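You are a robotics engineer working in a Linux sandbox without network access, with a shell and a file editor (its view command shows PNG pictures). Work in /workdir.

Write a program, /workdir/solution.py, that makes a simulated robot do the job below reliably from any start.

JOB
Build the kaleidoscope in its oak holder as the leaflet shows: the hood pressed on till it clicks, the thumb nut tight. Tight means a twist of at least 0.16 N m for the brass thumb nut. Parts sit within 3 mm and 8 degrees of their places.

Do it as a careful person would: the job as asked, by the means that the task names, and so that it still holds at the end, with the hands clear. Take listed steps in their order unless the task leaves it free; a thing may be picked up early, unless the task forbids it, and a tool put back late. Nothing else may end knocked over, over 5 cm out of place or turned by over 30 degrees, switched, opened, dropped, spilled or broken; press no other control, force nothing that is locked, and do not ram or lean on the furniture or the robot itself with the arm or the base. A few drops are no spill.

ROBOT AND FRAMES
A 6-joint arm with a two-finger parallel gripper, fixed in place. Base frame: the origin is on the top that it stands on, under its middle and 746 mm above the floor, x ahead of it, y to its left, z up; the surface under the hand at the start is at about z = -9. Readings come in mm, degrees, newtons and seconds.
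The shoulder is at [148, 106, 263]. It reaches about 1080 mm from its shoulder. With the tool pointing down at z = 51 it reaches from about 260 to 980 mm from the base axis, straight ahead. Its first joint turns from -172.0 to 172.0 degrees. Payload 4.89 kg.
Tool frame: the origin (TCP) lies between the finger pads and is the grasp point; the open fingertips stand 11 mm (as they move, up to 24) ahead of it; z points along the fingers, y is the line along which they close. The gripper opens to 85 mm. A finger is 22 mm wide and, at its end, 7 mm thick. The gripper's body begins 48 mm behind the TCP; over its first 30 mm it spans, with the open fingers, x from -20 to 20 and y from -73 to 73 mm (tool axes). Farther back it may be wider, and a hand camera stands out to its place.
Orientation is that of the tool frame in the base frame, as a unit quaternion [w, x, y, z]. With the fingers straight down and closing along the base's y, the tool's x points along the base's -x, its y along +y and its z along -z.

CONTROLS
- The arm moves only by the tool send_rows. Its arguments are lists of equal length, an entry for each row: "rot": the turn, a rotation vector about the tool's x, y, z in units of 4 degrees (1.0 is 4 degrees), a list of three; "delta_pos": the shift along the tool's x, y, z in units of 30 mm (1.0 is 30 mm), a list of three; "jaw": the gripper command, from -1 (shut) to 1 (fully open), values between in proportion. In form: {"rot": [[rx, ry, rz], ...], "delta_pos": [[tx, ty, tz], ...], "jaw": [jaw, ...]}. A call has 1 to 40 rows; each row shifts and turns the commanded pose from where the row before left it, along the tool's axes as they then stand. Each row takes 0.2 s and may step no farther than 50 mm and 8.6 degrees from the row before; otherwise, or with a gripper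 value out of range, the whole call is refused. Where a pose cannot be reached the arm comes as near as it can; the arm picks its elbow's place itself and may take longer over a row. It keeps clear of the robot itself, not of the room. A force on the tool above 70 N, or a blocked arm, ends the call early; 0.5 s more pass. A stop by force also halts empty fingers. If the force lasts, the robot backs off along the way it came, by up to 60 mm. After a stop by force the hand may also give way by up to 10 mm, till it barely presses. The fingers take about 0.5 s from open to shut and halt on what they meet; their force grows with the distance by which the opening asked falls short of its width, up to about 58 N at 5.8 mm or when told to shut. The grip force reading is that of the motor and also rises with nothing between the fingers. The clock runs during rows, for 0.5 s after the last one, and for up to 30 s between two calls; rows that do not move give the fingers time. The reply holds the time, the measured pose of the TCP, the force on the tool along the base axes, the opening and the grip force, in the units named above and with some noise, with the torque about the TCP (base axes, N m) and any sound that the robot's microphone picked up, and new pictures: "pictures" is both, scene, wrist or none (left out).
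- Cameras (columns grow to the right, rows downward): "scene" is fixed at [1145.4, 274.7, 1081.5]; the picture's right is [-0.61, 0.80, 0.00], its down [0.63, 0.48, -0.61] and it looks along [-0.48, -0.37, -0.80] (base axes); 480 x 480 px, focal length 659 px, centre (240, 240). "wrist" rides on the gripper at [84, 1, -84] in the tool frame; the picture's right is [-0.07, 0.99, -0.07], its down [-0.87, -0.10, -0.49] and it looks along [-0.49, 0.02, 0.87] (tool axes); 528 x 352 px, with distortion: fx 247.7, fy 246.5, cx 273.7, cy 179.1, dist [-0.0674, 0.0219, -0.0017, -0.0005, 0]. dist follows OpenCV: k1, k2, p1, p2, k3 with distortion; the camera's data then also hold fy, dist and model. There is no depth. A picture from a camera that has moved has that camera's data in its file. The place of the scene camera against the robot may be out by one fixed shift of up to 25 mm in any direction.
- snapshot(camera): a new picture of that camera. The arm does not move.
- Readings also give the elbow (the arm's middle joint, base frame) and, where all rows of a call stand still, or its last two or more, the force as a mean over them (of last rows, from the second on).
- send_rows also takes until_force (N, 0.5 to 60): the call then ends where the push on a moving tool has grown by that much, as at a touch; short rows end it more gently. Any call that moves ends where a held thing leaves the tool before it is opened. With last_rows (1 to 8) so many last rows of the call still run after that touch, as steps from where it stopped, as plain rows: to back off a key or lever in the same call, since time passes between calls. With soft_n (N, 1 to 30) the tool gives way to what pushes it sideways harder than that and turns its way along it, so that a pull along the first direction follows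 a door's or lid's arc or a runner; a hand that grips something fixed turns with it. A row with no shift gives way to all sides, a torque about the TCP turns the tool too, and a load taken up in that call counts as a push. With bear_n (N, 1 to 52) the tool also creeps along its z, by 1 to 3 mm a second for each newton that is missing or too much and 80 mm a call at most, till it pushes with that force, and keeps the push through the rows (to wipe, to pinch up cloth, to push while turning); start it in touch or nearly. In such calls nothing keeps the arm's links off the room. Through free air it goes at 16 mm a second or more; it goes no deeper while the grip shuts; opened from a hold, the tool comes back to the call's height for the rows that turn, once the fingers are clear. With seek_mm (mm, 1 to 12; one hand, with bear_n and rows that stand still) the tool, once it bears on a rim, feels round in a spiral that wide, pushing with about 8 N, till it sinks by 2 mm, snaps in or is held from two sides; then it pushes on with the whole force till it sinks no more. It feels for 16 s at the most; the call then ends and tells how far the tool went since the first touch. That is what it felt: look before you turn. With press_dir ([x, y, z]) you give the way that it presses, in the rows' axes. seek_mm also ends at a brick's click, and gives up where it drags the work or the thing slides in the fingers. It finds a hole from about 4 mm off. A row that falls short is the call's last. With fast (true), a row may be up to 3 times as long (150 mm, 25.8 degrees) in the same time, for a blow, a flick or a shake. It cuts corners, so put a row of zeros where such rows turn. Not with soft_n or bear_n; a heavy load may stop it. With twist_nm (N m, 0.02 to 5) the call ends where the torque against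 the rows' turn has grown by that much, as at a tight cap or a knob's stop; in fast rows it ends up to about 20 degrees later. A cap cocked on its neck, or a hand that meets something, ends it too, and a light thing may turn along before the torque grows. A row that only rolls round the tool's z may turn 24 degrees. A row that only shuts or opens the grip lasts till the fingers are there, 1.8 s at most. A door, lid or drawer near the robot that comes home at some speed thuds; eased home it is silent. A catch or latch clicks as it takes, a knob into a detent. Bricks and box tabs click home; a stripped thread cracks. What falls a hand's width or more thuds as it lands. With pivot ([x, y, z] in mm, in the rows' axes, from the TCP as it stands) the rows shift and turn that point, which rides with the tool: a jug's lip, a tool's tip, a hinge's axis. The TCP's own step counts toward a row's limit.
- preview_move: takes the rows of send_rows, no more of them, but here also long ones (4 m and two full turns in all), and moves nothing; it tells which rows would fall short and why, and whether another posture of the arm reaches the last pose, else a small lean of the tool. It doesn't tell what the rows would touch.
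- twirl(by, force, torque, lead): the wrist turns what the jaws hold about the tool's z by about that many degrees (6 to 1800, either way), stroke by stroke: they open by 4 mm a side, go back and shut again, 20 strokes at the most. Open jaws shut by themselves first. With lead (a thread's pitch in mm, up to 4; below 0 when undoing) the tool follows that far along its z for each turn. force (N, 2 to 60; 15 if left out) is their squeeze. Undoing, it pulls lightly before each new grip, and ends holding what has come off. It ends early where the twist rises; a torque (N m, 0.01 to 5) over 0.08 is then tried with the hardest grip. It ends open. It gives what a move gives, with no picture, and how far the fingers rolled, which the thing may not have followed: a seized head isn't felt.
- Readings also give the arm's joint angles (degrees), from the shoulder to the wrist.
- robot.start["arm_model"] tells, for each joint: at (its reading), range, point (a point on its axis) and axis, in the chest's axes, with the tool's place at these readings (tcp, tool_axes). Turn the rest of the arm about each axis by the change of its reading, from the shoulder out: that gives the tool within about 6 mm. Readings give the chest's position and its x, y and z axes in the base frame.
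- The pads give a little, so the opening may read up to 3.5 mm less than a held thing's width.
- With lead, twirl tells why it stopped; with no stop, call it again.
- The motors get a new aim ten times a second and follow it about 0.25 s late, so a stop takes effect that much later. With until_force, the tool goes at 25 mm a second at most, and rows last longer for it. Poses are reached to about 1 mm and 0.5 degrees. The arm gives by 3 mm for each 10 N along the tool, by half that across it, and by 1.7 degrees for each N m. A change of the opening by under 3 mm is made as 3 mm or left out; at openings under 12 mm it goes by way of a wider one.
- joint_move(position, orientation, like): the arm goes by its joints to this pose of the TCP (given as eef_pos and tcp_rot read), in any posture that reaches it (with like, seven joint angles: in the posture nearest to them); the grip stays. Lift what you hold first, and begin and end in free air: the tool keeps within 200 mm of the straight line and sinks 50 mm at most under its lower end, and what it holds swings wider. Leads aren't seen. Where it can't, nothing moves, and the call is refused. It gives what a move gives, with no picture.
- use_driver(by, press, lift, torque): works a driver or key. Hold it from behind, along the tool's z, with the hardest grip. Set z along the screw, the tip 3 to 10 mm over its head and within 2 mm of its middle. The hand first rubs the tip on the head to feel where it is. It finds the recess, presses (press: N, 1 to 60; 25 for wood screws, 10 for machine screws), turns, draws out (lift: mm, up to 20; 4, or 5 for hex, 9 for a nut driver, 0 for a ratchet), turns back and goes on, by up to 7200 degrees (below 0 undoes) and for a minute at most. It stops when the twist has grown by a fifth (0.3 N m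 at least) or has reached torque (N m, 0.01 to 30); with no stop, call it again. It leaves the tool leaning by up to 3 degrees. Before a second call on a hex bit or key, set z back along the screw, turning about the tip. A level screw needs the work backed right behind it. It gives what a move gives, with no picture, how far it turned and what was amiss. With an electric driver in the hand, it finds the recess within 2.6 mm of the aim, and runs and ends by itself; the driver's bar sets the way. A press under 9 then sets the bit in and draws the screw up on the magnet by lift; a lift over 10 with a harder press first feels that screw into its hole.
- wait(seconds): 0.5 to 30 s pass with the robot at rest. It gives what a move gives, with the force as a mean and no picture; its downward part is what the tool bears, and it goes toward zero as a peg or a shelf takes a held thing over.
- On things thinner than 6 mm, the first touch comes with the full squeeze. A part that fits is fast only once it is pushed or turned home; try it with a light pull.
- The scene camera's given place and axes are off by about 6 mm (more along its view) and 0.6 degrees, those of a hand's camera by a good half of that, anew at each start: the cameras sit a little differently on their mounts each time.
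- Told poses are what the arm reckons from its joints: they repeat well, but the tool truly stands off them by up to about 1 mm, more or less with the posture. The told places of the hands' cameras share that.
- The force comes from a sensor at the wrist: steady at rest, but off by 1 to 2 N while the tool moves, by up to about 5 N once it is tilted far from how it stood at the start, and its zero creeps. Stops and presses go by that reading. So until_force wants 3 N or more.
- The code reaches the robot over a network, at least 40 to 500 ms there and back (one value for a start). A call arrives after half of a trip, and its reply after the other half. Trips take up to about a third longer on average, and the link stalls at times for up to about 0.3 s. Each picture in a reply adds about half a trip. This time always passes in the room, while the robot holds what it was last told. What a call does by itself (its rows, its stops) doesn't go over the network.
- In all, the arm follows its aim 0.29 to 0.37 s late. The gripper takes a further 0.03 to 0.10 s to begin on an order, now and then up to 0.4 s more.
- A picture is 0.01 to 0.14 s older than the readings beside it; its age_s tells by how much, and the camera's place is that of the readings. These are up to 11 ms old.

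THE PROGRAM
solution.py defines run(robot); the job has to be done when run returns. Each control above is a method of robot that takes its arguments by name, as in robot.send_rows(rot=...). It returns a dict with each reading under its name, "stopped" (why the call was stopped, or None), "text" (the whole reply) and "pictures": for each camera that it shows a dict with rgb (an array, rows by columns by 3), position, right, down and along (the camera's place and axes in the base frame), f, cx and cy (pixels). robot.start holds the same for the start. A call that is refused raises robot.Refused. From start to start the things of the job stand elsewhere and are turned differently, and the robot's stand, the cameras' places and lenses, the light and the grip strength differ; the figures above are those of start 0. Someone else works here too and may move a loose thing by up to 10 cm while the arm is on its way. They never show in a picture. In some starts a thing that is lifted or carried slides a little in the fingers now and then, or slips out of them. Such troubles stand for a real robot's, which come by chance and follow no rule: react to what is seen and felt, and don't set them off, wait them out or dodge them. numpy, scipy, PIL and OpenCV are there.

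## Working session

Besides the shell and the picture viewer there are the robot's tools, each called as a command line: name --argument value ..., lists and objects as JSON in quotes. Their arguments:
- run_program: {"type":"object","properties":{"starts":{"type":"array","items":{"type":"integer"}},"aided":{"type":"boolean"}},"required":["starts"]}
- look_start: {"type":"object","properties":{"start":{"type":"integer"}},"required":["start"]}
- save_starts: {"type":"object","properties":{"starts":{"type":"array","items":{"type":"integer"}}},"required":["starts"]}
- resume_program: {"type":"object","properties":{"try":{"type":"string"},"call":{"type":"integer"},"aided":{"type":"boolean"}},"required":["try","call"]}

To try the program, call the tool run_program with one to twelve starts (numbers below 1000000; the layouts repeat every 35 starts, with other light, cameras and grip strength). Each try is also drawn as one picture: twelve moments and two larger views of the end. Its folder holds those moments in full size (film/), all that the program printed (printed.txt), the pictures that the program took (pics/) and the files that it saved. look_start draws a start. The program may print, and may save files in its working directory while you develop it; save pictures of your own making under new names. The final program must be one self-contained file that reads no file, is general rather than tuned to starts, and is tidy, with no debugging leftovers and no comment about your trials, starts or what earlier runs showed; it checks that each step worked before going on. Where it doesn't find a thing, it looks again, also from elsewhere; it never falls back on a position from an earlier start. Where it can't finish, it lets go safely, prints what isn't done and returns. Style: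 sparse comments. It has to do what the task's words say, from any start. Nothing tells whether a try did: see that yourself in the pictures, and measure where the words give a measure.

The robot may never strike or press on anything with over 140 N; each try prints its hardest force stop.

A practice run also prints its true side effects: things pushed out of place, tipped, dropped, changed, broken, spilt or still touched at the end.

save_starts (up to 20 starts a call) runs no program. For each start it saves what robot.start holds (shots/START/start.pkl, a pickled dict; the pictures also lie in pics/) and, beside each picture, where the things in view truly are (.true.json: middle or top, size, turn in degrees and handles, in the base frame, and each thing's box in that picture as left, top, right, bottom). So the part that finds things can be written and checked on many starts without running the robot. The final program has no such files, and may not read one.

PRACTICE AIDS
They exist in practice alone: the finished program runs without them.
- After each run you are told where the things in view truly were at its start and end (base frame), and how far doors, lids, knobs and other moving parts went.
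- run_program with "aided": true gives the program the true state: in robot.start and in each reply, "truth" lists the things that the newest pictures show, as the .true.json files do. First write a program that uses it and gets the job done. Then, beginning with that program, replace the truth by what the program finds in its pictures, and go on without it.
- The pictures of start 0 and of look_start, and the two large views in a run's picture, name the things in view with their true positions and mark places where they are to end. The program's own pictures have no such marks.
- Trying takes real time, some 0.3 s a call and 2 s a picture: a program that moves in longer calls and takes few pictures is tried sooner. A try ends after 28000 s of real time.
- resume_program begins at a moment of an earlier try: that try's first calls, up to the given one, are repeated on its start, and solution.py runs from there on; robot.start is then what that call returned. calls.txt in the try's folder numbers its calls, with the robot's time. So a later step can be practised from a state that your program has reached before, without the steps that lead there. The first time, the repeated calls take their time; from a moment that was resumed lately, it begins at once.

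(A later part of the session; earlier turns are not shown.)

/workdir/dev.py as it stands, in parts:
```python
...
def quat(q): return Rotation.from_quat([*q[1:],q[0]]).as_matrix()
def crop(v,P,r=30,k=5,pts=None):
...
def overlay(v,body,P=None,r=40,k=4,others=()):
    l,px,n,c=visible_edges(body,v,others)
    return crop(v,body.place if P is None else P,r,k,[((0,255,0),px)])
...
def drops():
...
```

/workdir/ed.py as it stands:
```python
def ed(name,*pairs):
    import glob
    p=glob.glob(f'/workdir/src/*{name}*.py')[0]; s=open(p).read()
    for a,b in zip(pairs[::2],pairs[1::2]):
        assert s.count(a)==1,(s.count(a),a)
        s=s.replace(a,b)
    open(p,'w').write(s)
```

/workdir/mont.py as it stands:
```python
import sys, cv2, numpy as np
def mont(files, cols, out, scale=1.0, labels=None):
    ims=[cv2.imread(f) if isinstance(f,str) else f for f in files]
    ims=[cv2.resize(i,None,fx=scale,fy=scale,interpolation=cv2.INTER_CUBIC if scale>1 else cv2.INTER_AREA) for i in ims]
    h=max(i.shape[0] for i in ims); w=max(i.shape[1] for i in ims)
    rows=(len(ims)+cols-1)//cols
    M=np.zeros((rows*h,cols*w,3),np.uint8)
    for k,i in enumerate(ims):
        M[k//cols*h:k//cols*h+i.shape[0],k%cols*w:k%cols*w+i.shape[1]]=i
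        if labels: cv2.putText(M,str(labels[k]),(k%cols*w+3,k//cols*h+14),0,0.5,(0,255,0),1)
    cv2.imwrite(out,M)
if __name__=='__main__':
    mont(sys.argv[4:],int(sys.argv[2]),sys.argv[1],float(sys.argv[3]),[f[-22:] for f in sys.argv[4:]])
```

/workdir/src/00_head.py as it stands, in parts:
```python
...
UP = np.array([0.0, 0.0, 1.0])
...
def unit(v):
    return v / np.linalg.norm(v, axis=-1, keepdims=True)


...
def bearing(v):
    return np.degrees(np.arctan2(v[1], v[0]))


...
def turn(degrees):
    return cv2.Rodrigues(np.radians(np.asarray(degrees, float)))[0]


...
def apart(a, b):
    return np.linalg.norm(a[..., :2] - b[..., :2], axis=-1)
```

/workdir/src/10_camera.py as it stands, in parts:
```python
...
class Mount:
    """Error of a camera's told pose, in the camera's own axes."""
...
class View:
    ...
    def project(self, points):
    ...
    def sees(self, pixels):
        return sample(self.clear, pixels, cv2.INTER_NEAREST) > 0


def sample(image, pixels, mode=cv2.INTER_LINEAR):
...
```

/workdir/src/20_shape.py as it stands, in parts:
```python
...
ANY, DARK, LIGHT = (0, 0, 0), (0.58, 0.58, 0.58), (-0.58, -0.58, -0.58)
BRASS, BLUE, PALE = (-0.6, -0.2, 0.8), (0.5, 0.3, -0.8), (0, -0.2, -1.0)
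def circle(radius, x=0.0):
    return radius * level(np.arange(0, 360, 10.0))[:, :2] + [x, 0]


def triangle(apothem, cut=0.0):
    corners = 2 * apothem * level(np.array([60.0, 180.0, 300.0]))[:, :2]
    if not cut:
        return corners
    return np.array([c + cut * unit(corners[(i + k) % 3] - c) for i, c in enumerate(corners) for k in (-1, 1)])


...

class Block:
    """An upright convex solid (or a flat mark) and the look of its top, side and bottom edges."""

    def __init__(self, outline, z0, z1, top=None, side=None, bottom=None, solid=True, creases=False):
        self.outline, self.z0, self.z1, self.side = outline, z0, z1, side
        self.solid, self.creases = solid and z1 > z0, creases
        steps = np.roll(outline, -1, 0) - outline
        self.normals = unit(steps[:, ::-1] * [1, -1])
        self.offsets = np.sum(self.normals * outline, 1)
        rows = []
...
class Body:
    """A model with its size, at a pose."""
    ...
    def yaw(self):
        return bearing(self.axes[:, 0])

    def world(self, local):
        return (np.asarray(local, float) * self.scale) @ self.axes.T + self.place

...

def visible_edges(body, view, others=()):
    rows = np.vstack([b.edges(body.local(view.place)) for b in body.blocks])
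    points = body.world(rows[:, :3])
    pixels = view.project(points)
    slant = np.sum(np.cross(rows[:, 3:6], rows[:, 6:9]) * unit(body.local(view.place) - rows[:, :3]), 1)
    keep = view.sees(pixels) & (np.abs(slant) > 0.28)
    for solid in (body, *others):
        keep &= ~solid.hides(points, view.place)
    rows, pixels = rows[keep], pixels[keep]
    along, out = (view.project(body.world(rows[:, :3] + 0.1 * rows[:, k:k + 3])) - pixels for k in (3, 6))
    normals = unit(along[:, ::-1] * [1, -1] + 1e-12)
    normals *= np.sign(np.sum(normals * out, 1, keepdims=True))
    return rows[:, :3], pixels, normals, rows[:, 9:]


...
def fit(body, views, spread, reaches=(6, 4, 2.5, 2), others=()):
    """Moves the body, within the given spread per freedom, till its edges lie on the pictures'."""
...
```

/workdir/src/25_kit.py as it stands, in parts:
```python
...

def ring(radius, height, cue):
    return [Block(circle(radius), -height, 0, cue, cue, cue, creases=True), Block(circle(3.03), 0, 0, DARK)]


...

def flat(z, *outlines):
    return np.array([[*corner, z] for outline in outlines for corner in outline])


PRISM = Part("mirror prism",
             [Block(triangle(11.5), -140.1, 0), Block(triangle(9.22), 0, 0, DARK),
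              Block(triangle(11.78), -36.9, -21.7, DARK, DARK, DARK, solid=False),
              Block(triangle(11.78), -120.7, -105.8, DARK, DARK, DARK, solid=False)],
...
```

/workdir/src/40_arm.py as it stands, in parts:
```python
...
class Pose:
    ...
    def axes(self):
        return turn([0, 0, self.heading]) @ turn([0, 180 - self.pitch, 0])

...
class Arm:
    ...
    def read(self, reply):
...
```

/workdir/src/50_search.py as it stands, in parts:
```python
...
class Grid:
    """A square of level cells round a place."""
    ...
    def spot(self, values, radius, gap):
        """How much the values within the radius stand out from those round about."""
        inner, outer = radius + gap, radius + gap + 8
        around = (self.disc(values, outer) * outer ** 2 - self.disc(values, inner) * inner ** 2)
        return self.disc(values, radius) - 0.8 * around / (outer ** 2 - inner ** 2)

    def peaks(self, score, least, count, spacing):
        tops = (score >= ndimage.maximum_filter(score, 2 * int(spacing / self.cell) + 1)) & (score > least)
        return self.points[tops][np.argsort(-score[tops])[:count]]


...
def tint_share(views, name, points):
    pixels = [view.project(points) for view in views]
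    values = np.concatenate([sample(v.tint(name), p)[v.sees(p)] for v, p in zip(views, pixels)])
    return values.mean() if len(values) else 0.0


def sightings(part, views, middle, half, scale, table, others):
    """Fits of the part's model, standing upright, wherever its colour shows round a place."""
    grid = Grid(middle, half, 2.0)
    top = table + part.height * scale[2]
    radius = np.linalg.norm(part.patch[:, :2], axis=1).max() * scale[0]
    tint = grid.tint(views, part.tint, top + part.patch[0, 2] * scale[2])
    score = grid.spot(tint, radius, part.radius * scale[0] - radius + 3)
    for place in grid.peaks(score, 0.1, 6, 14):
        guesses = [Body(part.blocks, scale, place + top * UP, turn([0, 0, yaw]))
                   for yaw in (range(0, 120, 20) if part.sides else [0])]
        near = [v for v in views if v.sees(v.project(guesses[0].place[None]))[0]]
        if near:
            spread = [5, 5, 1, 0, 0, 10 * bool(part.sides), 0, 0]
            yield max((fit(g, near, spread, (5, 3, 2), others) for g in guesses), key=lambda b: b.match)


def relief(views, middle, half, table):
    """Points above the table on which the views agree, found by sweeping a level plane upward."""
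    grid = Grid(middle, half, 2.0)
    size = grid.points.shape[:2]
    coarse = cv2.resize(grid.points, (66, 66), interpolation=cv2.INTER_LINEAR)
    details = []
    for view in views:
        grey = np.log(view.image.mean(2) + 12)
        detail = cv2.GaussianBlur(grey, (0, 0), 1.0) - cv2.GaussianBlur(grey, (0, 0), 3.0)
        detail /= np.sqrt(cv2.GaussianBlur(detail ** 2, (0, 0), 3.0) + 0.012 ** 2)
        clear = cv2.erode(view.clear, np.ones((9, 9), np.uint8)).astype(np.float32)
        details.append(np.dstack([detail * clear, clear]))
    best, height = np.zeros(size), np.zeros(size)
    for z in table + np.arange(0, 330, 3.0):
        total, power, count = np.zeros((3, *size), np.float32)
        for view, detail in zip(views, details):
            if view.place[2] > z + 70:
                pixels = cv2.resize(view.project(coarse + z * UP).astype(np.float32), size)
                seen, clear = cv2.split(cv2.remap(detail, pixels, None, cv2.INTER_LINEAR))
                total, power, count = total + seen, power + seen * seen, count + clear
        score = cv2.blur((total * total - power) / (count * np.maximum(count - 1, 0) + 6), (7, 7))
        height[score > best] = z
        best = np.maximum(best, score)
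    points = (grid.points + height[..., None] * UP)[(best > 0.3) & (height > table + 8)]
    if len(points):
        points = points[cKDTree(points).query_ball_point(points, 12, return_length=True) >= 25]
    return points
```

View /workdir/tmp/a.png

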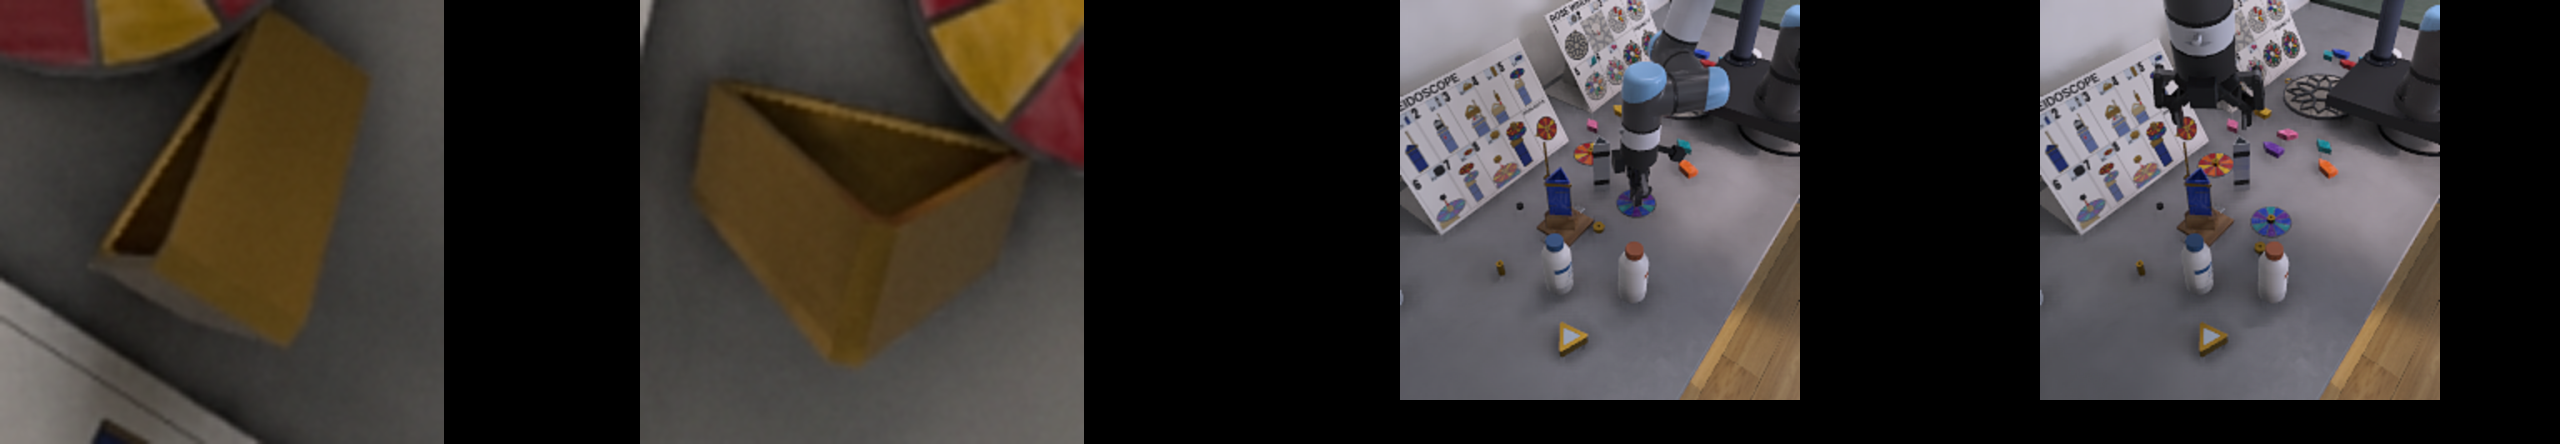

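```bash
cd /workdir && cat > t9.py <<'E'
from dev import *
C=[]
for run in sorted(glob.glob('runs/0[01][0569]_start*/log.pkl')):
    L=pickle.load(open(run,'rb'))
    for i,(n,kw,r) in enumerate(L):
        if 'eef_pos' in r: last=r
        if 'scene' in (r.get('pictures') or {}):
            v=View(r['pictures']['scene'],Mount()); p=np.array(last['eef_pos']); A=quat(last['tcp_rot'])
            c=p-110*A[:,2]; px=v.project(c)
            if (px>45).all() and (px<440).all():
                C.append((abs(unit(v.place-c)@A[:,1]),run,i,v,p,A,last['opening']))
C.sort(key=lambda c:-c[0]); ims=[]
for s,run,i,v,p,A,o in C[:3]:
    print(s,run,i,p)
    g=np.array([[x,0,z] for x in range(-80,121,20) for z in range(-180,1,20)])
    ims.append(crop(v,p-100*A[:,2],85,3,[((0,255,0),v.project(p+g@A.T)),((0,0,255),v.project(p+g[(g[:,0]==0)|(g[:,2]==-100)]@A.T))]))
mont(ims,3,'tmp/a.png')
E
python3 t9.py
```

```text
0.921366108853534 runs/010_start7/log.pkl 203 [ 773.5 -248.6  179.4]
0.9095475042577594 runs/010_start7/log.pkl 383 [ 927.3 -146.1  190.4]
0.905873428326074 runs/010_start7/log.pkl 239 [ 833.5 -160.6  202.9]
```

View /workdir/tmp/a.png

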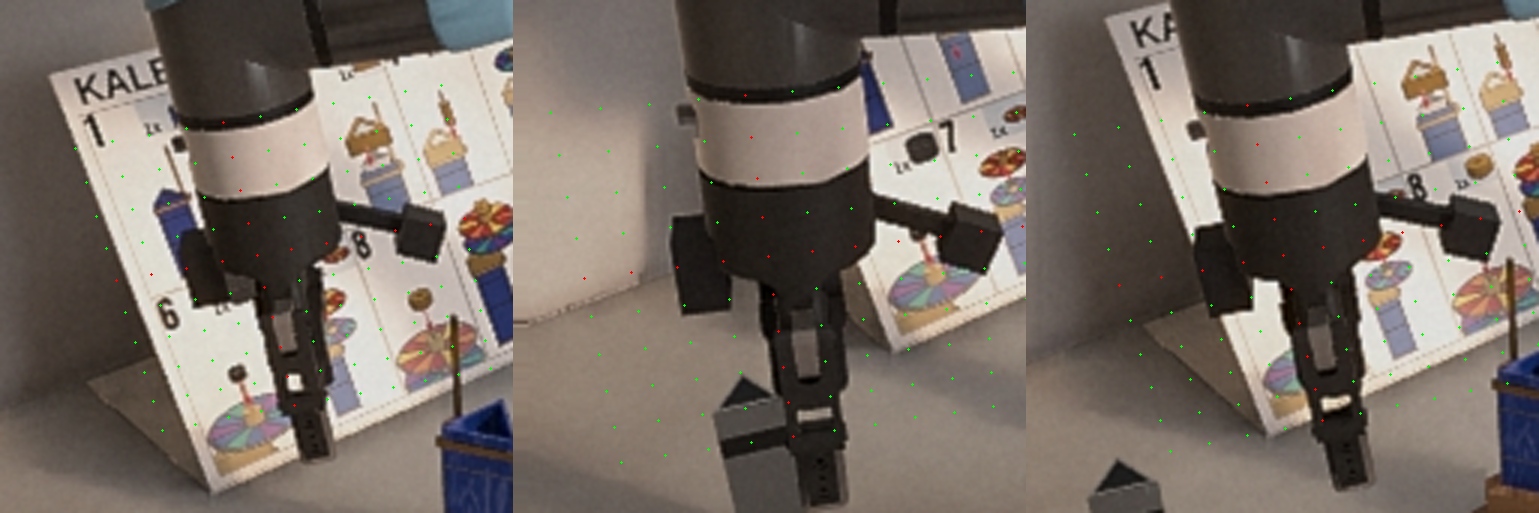

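```bash
cd /workdir && cp -r src src_v1
python3 - <<'E'
from ed import ed
s=open('src/25_kit.py').read()
head=s[:s.index('def ring(')]
open('src/25_kit.py','w').write(head+'''def bore(height):
    return [Block(circle(3.03), 0, 0, top=DARK), Block(circle(3.03), -height, -height, bottom=DARK)]


def plain(outline, height, cue):
    return Block(outline, -height, 0, cue, cue, cue, creases=True)


def wheel(cue):
    return [Block(circle(9.87), -12.7, 0, BRASS, creases=True), *bore(16.5),
            Block(circle(47.1), -12.7, -12.7, cue), Block(circle(50), -16.5, -12.8)]


@dataclass(eq=False)
class Part:
    name: str
    blocks: list  # the first is the one to grip
    tint: str
    patch: np.ndarray  # points that show the tint when it stands
    flank: np.ndarray = None  # and when it lies on its side
    bite: float = 0.0  # how far down from the top the pads reach
    seat: float = 0.0  # height of its top over the barrel's rim when it is in place
    short: float = 3.0  # how far short of that it may be when it is first put on
    steady: float = 0.0  # the lean from which it still drops onto its foot
    reversible: bool = False
    angular: bool = False

    @property
    def height(self):
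        return -min(b.z0 for b in self.blocks)

    def marks(self, body):
        return body.world(self.patch if abs(body.axes[2, 2]) > 0.7 or self.flank is None else self.flank)


PRISM = Part("mirror prism",
             [Block(triangle(11.55), -140.1, 0), Block(triangle(9.22), 0, 0, top=DARK),
              Block(triangle(11.78), -36.9, -21.7, DARK, DARK, DARK, solid=False),
              Block(triangle(11.78), -120.7, -105.8, DARK, DARK, DARK, solid=False)],
             "black", flat(0, circle(6)), flat(-29.3, triangle(9, 6)),
             bite=13.0, seat=10.2, short=6.0, reversible=True, angular=True)
HOOD = Part("hood", [plain(triangle(19.08, 4.9), 21.6, BRASS), Block(triangle(10.9, 2), 0, 0, top=PALE),
                     Block(triangle(16.9, 3), -21.6, -21.6, bottom=ANY)],
            "brass", flat(0, triangle(15, 4), triangle(15, 18)), flat(-11, triangle(15, 4)),
            bite=14.0, seat=13.8, short=6.3, steady=36, angular=True)
SLEEVE = Part("sleeve", [plain(circle(7.65), 31.7, BRASS), *bore(31.7)],
              "brass", flat(0, circle(5.4)), np.vstack([flat(z, circle(4)) for z in (-4, -28)]),
              bite=9.0, seat=16.0, short=11.0, steady=10, reversible=True)
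BLUE_WHEEL = Part("blue wheel", wheel(BLUE), "cool", flat(-12.7, circle(20), circle(40)), bite=10.5, seat=32.5)
SPACER = Part("spacer", [plain(circle(8.74), 9.1, DARK), *bore(9.1)],
              "black", flat(0, circle(6)), flat(-4.5, circle(6)), bite=7.2, seat=41.7, steady=36, reversible=True)
RED_WHEEL = Part("red wheel", wheel(BRASS), "warm", flat(-12.7, circle(20), circle(40)), bite=10.5, seat=58.2)
NUT = Part("thumb nut", [plain(circle(13.45), 10.1, BRASS), *bore(14.5),
                         Block(circle(6.8), -14.5, -10.1, side=ANY, bottom=ANY, creases=True)],
           "brass", flat(0, circle(6), circle(11)), flat(-5, circle(10)), bite=9.5, seat=73.4, short=8.5, steady=10)
ORDER = PRISM, HOOD, SLEEVE, BLUE_WHEEL, SPACER, RED_WHEEL, NUT
''')
ed('shape','''class Block:
''','''def flat(z, *outlines):
    corners = np.vstack(outlines)
    return np.column_stack([corners, np.full(len(corners), z)])


class Block:
''','''        return bearing(self.axes[:, 0])
''','''        return bearing(self.axes[:, 1]) - 90

    @property
    def corners(self):
        return self.world(np.vstack([flat(z, b.outline) for b in self.blocks if b.solid for z in (b.z0, b.z1)]))

    @property
    def foot(self):
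        return self.corners[:, 2].min()

    @property
    def middle(self):
        return self.world([0, 0, self.blocks[0].z0 / 2])

    def shifted(self, by):
        return replace(self, place=self.place + by)
''')
s=open('src/50_search.py').read()
a,b=s.index('def sightings'),s.index('def relief')
open('src/50_search.py','w').write(s[:a]+'''def lies(part, tilt, scale, floor):
    """The part's model resting on the floor with this tilt, its colour over the origin, in every turn."""
    if tilt == 90:
        yaws = range(0, 360, 15) if part.angular else range(0, 180 if part.reversible else 360, 30)
    else:
        yaws = range(0, 120, 20) if part.angular else [0]
    bodies = [Body(part.blocks, scale, np.zeros(3), turn([0, 0, yaw]) @ turn([0, tilt, 0])) for yaw in yaws]
    return [b.shifted(np.r_[-part.marks(b).mean(0)[:2], floor - b.foot]) for b in bodies]


def sightings(part, tilt, views, middle, half, scale, floor, others):
    """Fits of the part's model, wherever its colour shows round a place."""
    grid = Grid(middle, half, 2.0)
    guesses = lies(part, tilt, scale, floor)
    marks = part.marks(guesses[0])
    radius, outer = (np.linalg.norm(points[:, :2], axis=1).max() for points in (marks, guesses[0].corners))
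    tint = grid.tint(views, part.tint, marks[:, 2].mean())
    for place in grid.peaks(grid.spot(tint, radius, min(outer - radius + 3, 20)), 0.1, 6, 14):
        near = [v for v in views if v.sees(v.project(place + marks[:1]))[0]]
        if near:
            shares = [tint_share(near, part.tint, part.marks(g) + place) for g in guesses]
            spread = [5, 5, 1, 0, 0, 10 * (len(guesses) > 1), 0, 0]
            fits = [fit(g.shifted(place), near, spread, (5,), others)
                    for g, share in zip(guesses, shares) if share >= 0.6 * max(shares)]
            yield best(fit(b, near, spread, (4, 3, 2), others) for b in sorted(fits, key=lambda b: -b.match)[:3])


'''+s[b:])
ed('shape','def visible_edges','''def best(bodies):
    return max(bodies, key=lambda body: body.match, default=None)


def visible_edges''')
E
cat > t9.py <<'E'
from dev import *
D=drops()
for s,p,t,V,scale,table in D:
    c=np.array(t['centre']); print(s,p.name,t['tilt'])
    for tilt in (0,90,180):
        if tilt==90 and p.flank is None or tilt==180 and (p.reversible or p.flank is None): continue
        t0=time.time(); F=list(sightings(p,tilt,V[:6],c,260,scale,table,[])); dt=time.time()-t0
        F=[b for b in F if tint_share(V[:6],p.tint,p.marks(b))>.25]
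        tr=best(b for b in F if apart(b.middle,c)<25); fa=best(b for b in F if apart(b.middle,c)>=25)
        o=''
        if tr:
            le=fit(tr,V[:6],[3,3,6,7,7,3,0,0]); cl=fit(tr,V[6:],[3,3,.3,0,0,3,0,0]); c2=fit(le,V[6:],[3,3,6,7,7,3,0,0])
            o=f'{tr.match:.2f} d{tr.middle-c} lean {le.match:.2f} {np.degrees(np.arccos(le.axes[2,2])):.0f} {le.foot-table:.1f} close {cl.match:.2f} free {c2.match:.2f} {np.degrees(np.arccos(c2.axes[2,2])):.0f} {c2.foot-table:.1f}'
        print('  ',tilt,f'{dt:.1f}s false {fa.match if fa else 0:.2f} | ',o)
E
python3 t9.py
```

```text
6 thumb nut 90
   0 0.3s false 0.49 |  0.29 d[-0.14  5.3  -4.18] lean 0.32 7 -4.7 close 0.27 free 0.27 5 -2.8
   90 1.0s false 0.63 |  0.82 d[-0.65  2.92 -0.57] lean 0.78 88 -2.8 close 0.83 free 0.89 88 -0.7
   180 0.2s false 0.42 |  0.34 d[ 1.41  1.14 -8.15] lean 0.35 169 -3.6 close 0.26 free 0.27 162 -8.1
6 sleeve 90
   0 0.2s false 0.59 |  0.31 d[-8.53  1.21 10.49] lean 0.41 13 -11.9 close 0.26 free 0.29 24 -10.7
   90 0.4s false 0.56 |  0.77 d[-0.17  0.57 -1.  ] lean 0.80 92 -2.7 close 0.73 free 0.80 92 -0.4
7 red wheel 10
   0 0.2s false 0.25 |  0.64 d[-1.19  1.06 -3.1 ] lean 0.80 11 -3.3 close 0.29 free 0.72 10 -1.3
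7 thumb nut 180
   0 0.2s false 0.49 |  0.90 d[ 0.13  0.22 -0.44] lean 0.91 2 -4.4 close 0.63 free 0.64 3 -3.0
   90 0.9s false 0.58 |  0.67 d[3.02 0.3  5.19] lean 0.60 78 -7.9 close 0.26 free 0.28 88 -8.6
   180 0.2s false 0.46 |  0.82 d[ 0.22  0.18 -3.27] lean 0.82 178 -1.9 close 0.81 free 0.83 180 -0.3
7 spacer 90
   0 0.2s false 0.49 |  0.36 d[-1.85 -1.44 -4.31] lean 0.45 20 -6.3 close 0.34 free 0.33 15 -2.8
   90 0.5s false 0.68 |  0.98 d[-0.64  0.28  0.22] lean 0.99 89 -1.5 close 0.84 free 0.86 91 -1.9
8 spacer 180
   0 0.2s false 0.32 |  0.79 d[ 0.51  0.76 -1.83] lean 0.79 0 -1.3 close 0.83 free 0.85 1 -0.5
   90 0.5s false 0.50 |  0.69 d[2.34 1.12 3.18] lean 0.45 116 -7.1 close 0.22 free 0.37 121 -5.4
8 sleeve 90
   0 0.2s false 0.56 |  
   90 0.5s false 0.52 |  
11 sleeve 90
   0 0.2s false 0.66 |  
   90 0.4s false 0.68 |  0.62 d[1.19 0.67 0.59] lean 0.64 86 -1.1 close 0.86 free 0.94 87 -4.8
11 hood 90
   0 0.6s false 0.36 |  0.25 d[ -4.05   6.03 -12.15] lean 0.26 27 -10.2 close 0.08 free 0.09 27 -13.8
   90 0.7s false 0.36 |  0.91 d[ 0.46  0.04 -7.54] lean 0.85 90 -1.3 close 0.60 free 0.67 91 -0.2
   180 0.7s false 0.45 |  0.37 d[ -4.1    3.57 -12.82] lean 0.36 171 -9.5 close 0.14 free 0.12 165 -10.4
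11 mirror prism 90
   0 0.5s false 0.37 |  
   90 0.9s false 0.41 |  0.97 d[-0.02 -0.43 -5.55] lean 0.97 90 -0.9 close 0.89 free 0.91 90 0.6
```

```bash
cd /workdir && cat > t10.py <<'E'
from dev import *
D=drops(); ims=[];lab=[]
for s,p,t,V,scale,table in D:
    c=np.array(t['centre'])
    for tilt in (0,90):
        if tilt==90 and p.flank is None: continue
        for b in sightings(p,tilt,V[:6],c,260,scale,table,[]):
            sh=tint_share(V[:6],p.tint,p.marks(b))
            if (b.match>.55 and sh>.25 and apart(b.middle,c)>25) or (p is SLEEVE and tilt and apart(b.middle,c)<25):
                near=[v for v in V[:6] if v.sees(v.project(b.middle[None]))[0]]
                ims.append(overlay(near[0],b,b.middle,24,4)); lab.append(f'{p.name[:5]}{tilt} m{b.match:.2f} t{sh:.2f} n{len(near)}')
s,p,t,V,scale,table=D[6]
for v in V[:6]: ims.append(crop(v,t['centre'],24,4)); px=v.project(np.array(t['centre'])+[[0,0,0],[3,3,0]]); lab.append(''); print(sample(cv2.cvtColor(v.image,cv2.COLOR_RGB2HSV),px).ravel())
mont(ims,7,'tmp/a.png',labels=lab)
E
python3 t10.py
```

```text
[ 48.96   0.57 173.61  44.38   0.82  93.25]
[ 55.38   0.36 188.67  49.07   0.59 129.14]
[ 49.66   0.41 179.99  44.64   0.65 113.84]
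[ 44.82   0.71 106.49  44.28   0.76  77.4 ]
[ 45.81   0.64 180.62  44.46   0.79 109.29]
[ 47.77   0.65 162.11  45.29   0.79  98.43]
```

View /workdir/tmp/a.png

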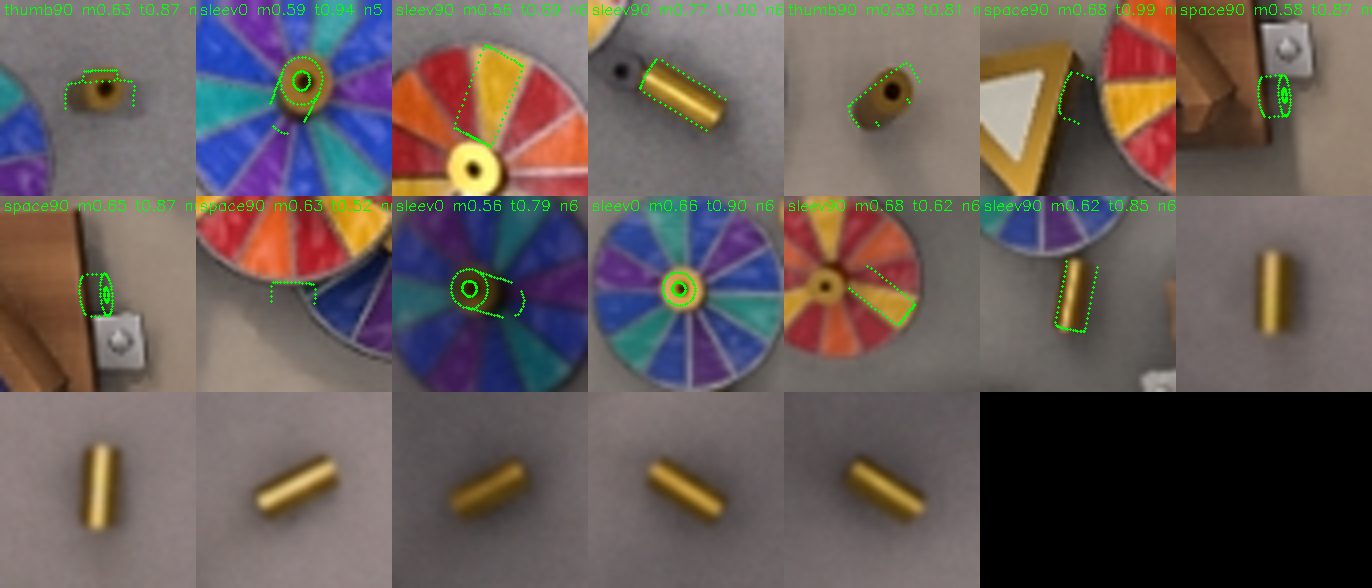

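```bash
cd /workdir && python3 - <<'E'
from ed import ed
ed('shape','''        rows = [np.hstack([point, tangent, np.where(lidded, out, way * UP), cue * ~crease])[shown[:, 0]]]
''','''        out = np.where(self.solid & ~crease, unit(out + way * UP), np.where(lidded, out, way * UP))
        rows = [np.hstack([point, tangent, out, cue * ~crease])[shown[:, 0]]]
''','''    def shifted(self, by):
        return replace(self, place=self.place + by)
''','''    def shifted(self, by):
        return replace(self, place=self.place + by)

    def doubted(self, by):
        return replace(self, match=self.match - by)
''')
ed('search','20)), 0.1, 6, 14)','20)), 0.1, 12, 14)')
ed('hand','(58, 0, -112, 22, 20), (-50, 0, -108, 28, 20)])','''(58, 0, -112, 22, 20),
                     (-44, 12, -103, 21, 12), (-44, -12, -103, 21, 12)])''')
E
python3 t9.py
```

```text
6 thumb nut 90
   0 0.5s false 0.46 |  0.31 d[-0.62  8.03 -2.35] lean 0.40 18 4.2 close 0.25 free 0.30 28 4.9
   90 2.3s false 0.56 |  0.73 d[-0.66  3.03  0.92] lean 0.71 88 -1.7 close 0.74 free 0.83 90 -0.7
   180 0.5s false 0.40 |  0.32 d[ 1.29  3.94 -5.74] lean 0.44 153 3.7 close 0.29 free 0.29 151 3.3
6 sleeve 90
   0 0.4s false 0.55 |  0.38 d[-8.72  0.89 11.37] lean 0.39 4 -1.7 close 0.27 free 0.28 1 0.1
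   90 0.9s false 0.53 |  0.75 d[-0.21  0.71  0.03] lean 0.79 91 -0.9 close 0.73 free 0.73 90 -0.4
7 red wheel 10
   0 0.3s false 0.25 |  0.64 d[-1.19  1.06 -3.1 ] lean 0.80 11 -3.3 close 0.29 free 0.72 10 -1.3
7 thumb nut 180
   0 0.4s false 0.49 |  0.90 d[ 0.3   0.18 -0.18] lean 0.91 4 -4.4 close 0.59 free 0.60 5 -1.7
   90 1.5s false 0.61 |  0.51 d[ 2.84 -0.02  5.55] lean 0.52 60 -9.9 close 0.32 free 0.32 47 -8.6
   180 0.3s false 0.43 |  0.83 d[ 0.32  0.16 -3.15] lean 0.83 177 -2.1 close 0.77 free 0.78 180 -0.3
7 spacer 90
   0 0.4s false 0.46 |  0.50 d[ 1.3   2.32 -3.33] lean 0.49 3 0.4 close 0.32 free 0.37 16 -0.4
   90 1.0s false 0.69 |  0.98 d[-0.68  0.27  0.29] lean 0.98 90 -1.1 close 0.83 free 0.86 91 -1.9
8 spacer 180
   0 0.3s false 0.32 |  0.82 d[ 0.53  0.76 -1.76] lean 0.81 0 -1.2 close 0.85 free 0.86 0 -0.4
   90 0.6s false 0.51 |  0.55 d[1.02 1.86 2.35] lean 0.57 112 -5.7 close 0.33 free 0.35 123 -6.2
8 sleeve 90
   0 0.5s false 0.52 |  0.34 d[ 0.93 -5.53 10.51] lean 0.41 4 7.8 close 0.18 free 0.19 10 4.9
   90 1.1s false 0.53 |  0.60 d[0.75 0.58 0.07] lean 0.61 89 -1.0 close 0.75 free 0.83 89 -2.4
11 sleeve 90
   0 0.5s false 0.64 |  0.42 d[ 2.5   6.54 10.88] lean 0.43 6 4.1 close 0.24 free 0.30 6 8.7
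   90 0.9s false 0.53 |  0.63 d[-0.4   1.33  0.89] lean 0.61 90 1.7 close 0.60 free 0.79 77 -7.0
11 hood 90
   0 1.1s false 0.34 |  0.22 d[ -4.02   6.56 -12.64] lean 0.26 26 -9.3 close 0.07 free 0.10 28 -11.7
   90 1.3s false 0.33 |  0.84 d[ 0.56  0.05 -7.18] lean 0.86 89 -1.3 close 0.77 free 0.78 90 -0.3
   180 1.0s false 0.43 |  0.33 d[ -3.71   5.92 -11.42] lean 0.35 159 -10.9 close 0.10 free 0.12 160 -12.1
11 mirror prism 90
   0 0.9s false 0.38 |  
   90 2.0s false 0.41 |  0.97 d[-0.02 -0.43 -5.55] lean 0.97 90 -0.9 close 0.89 free 0.91 90 0.6
```

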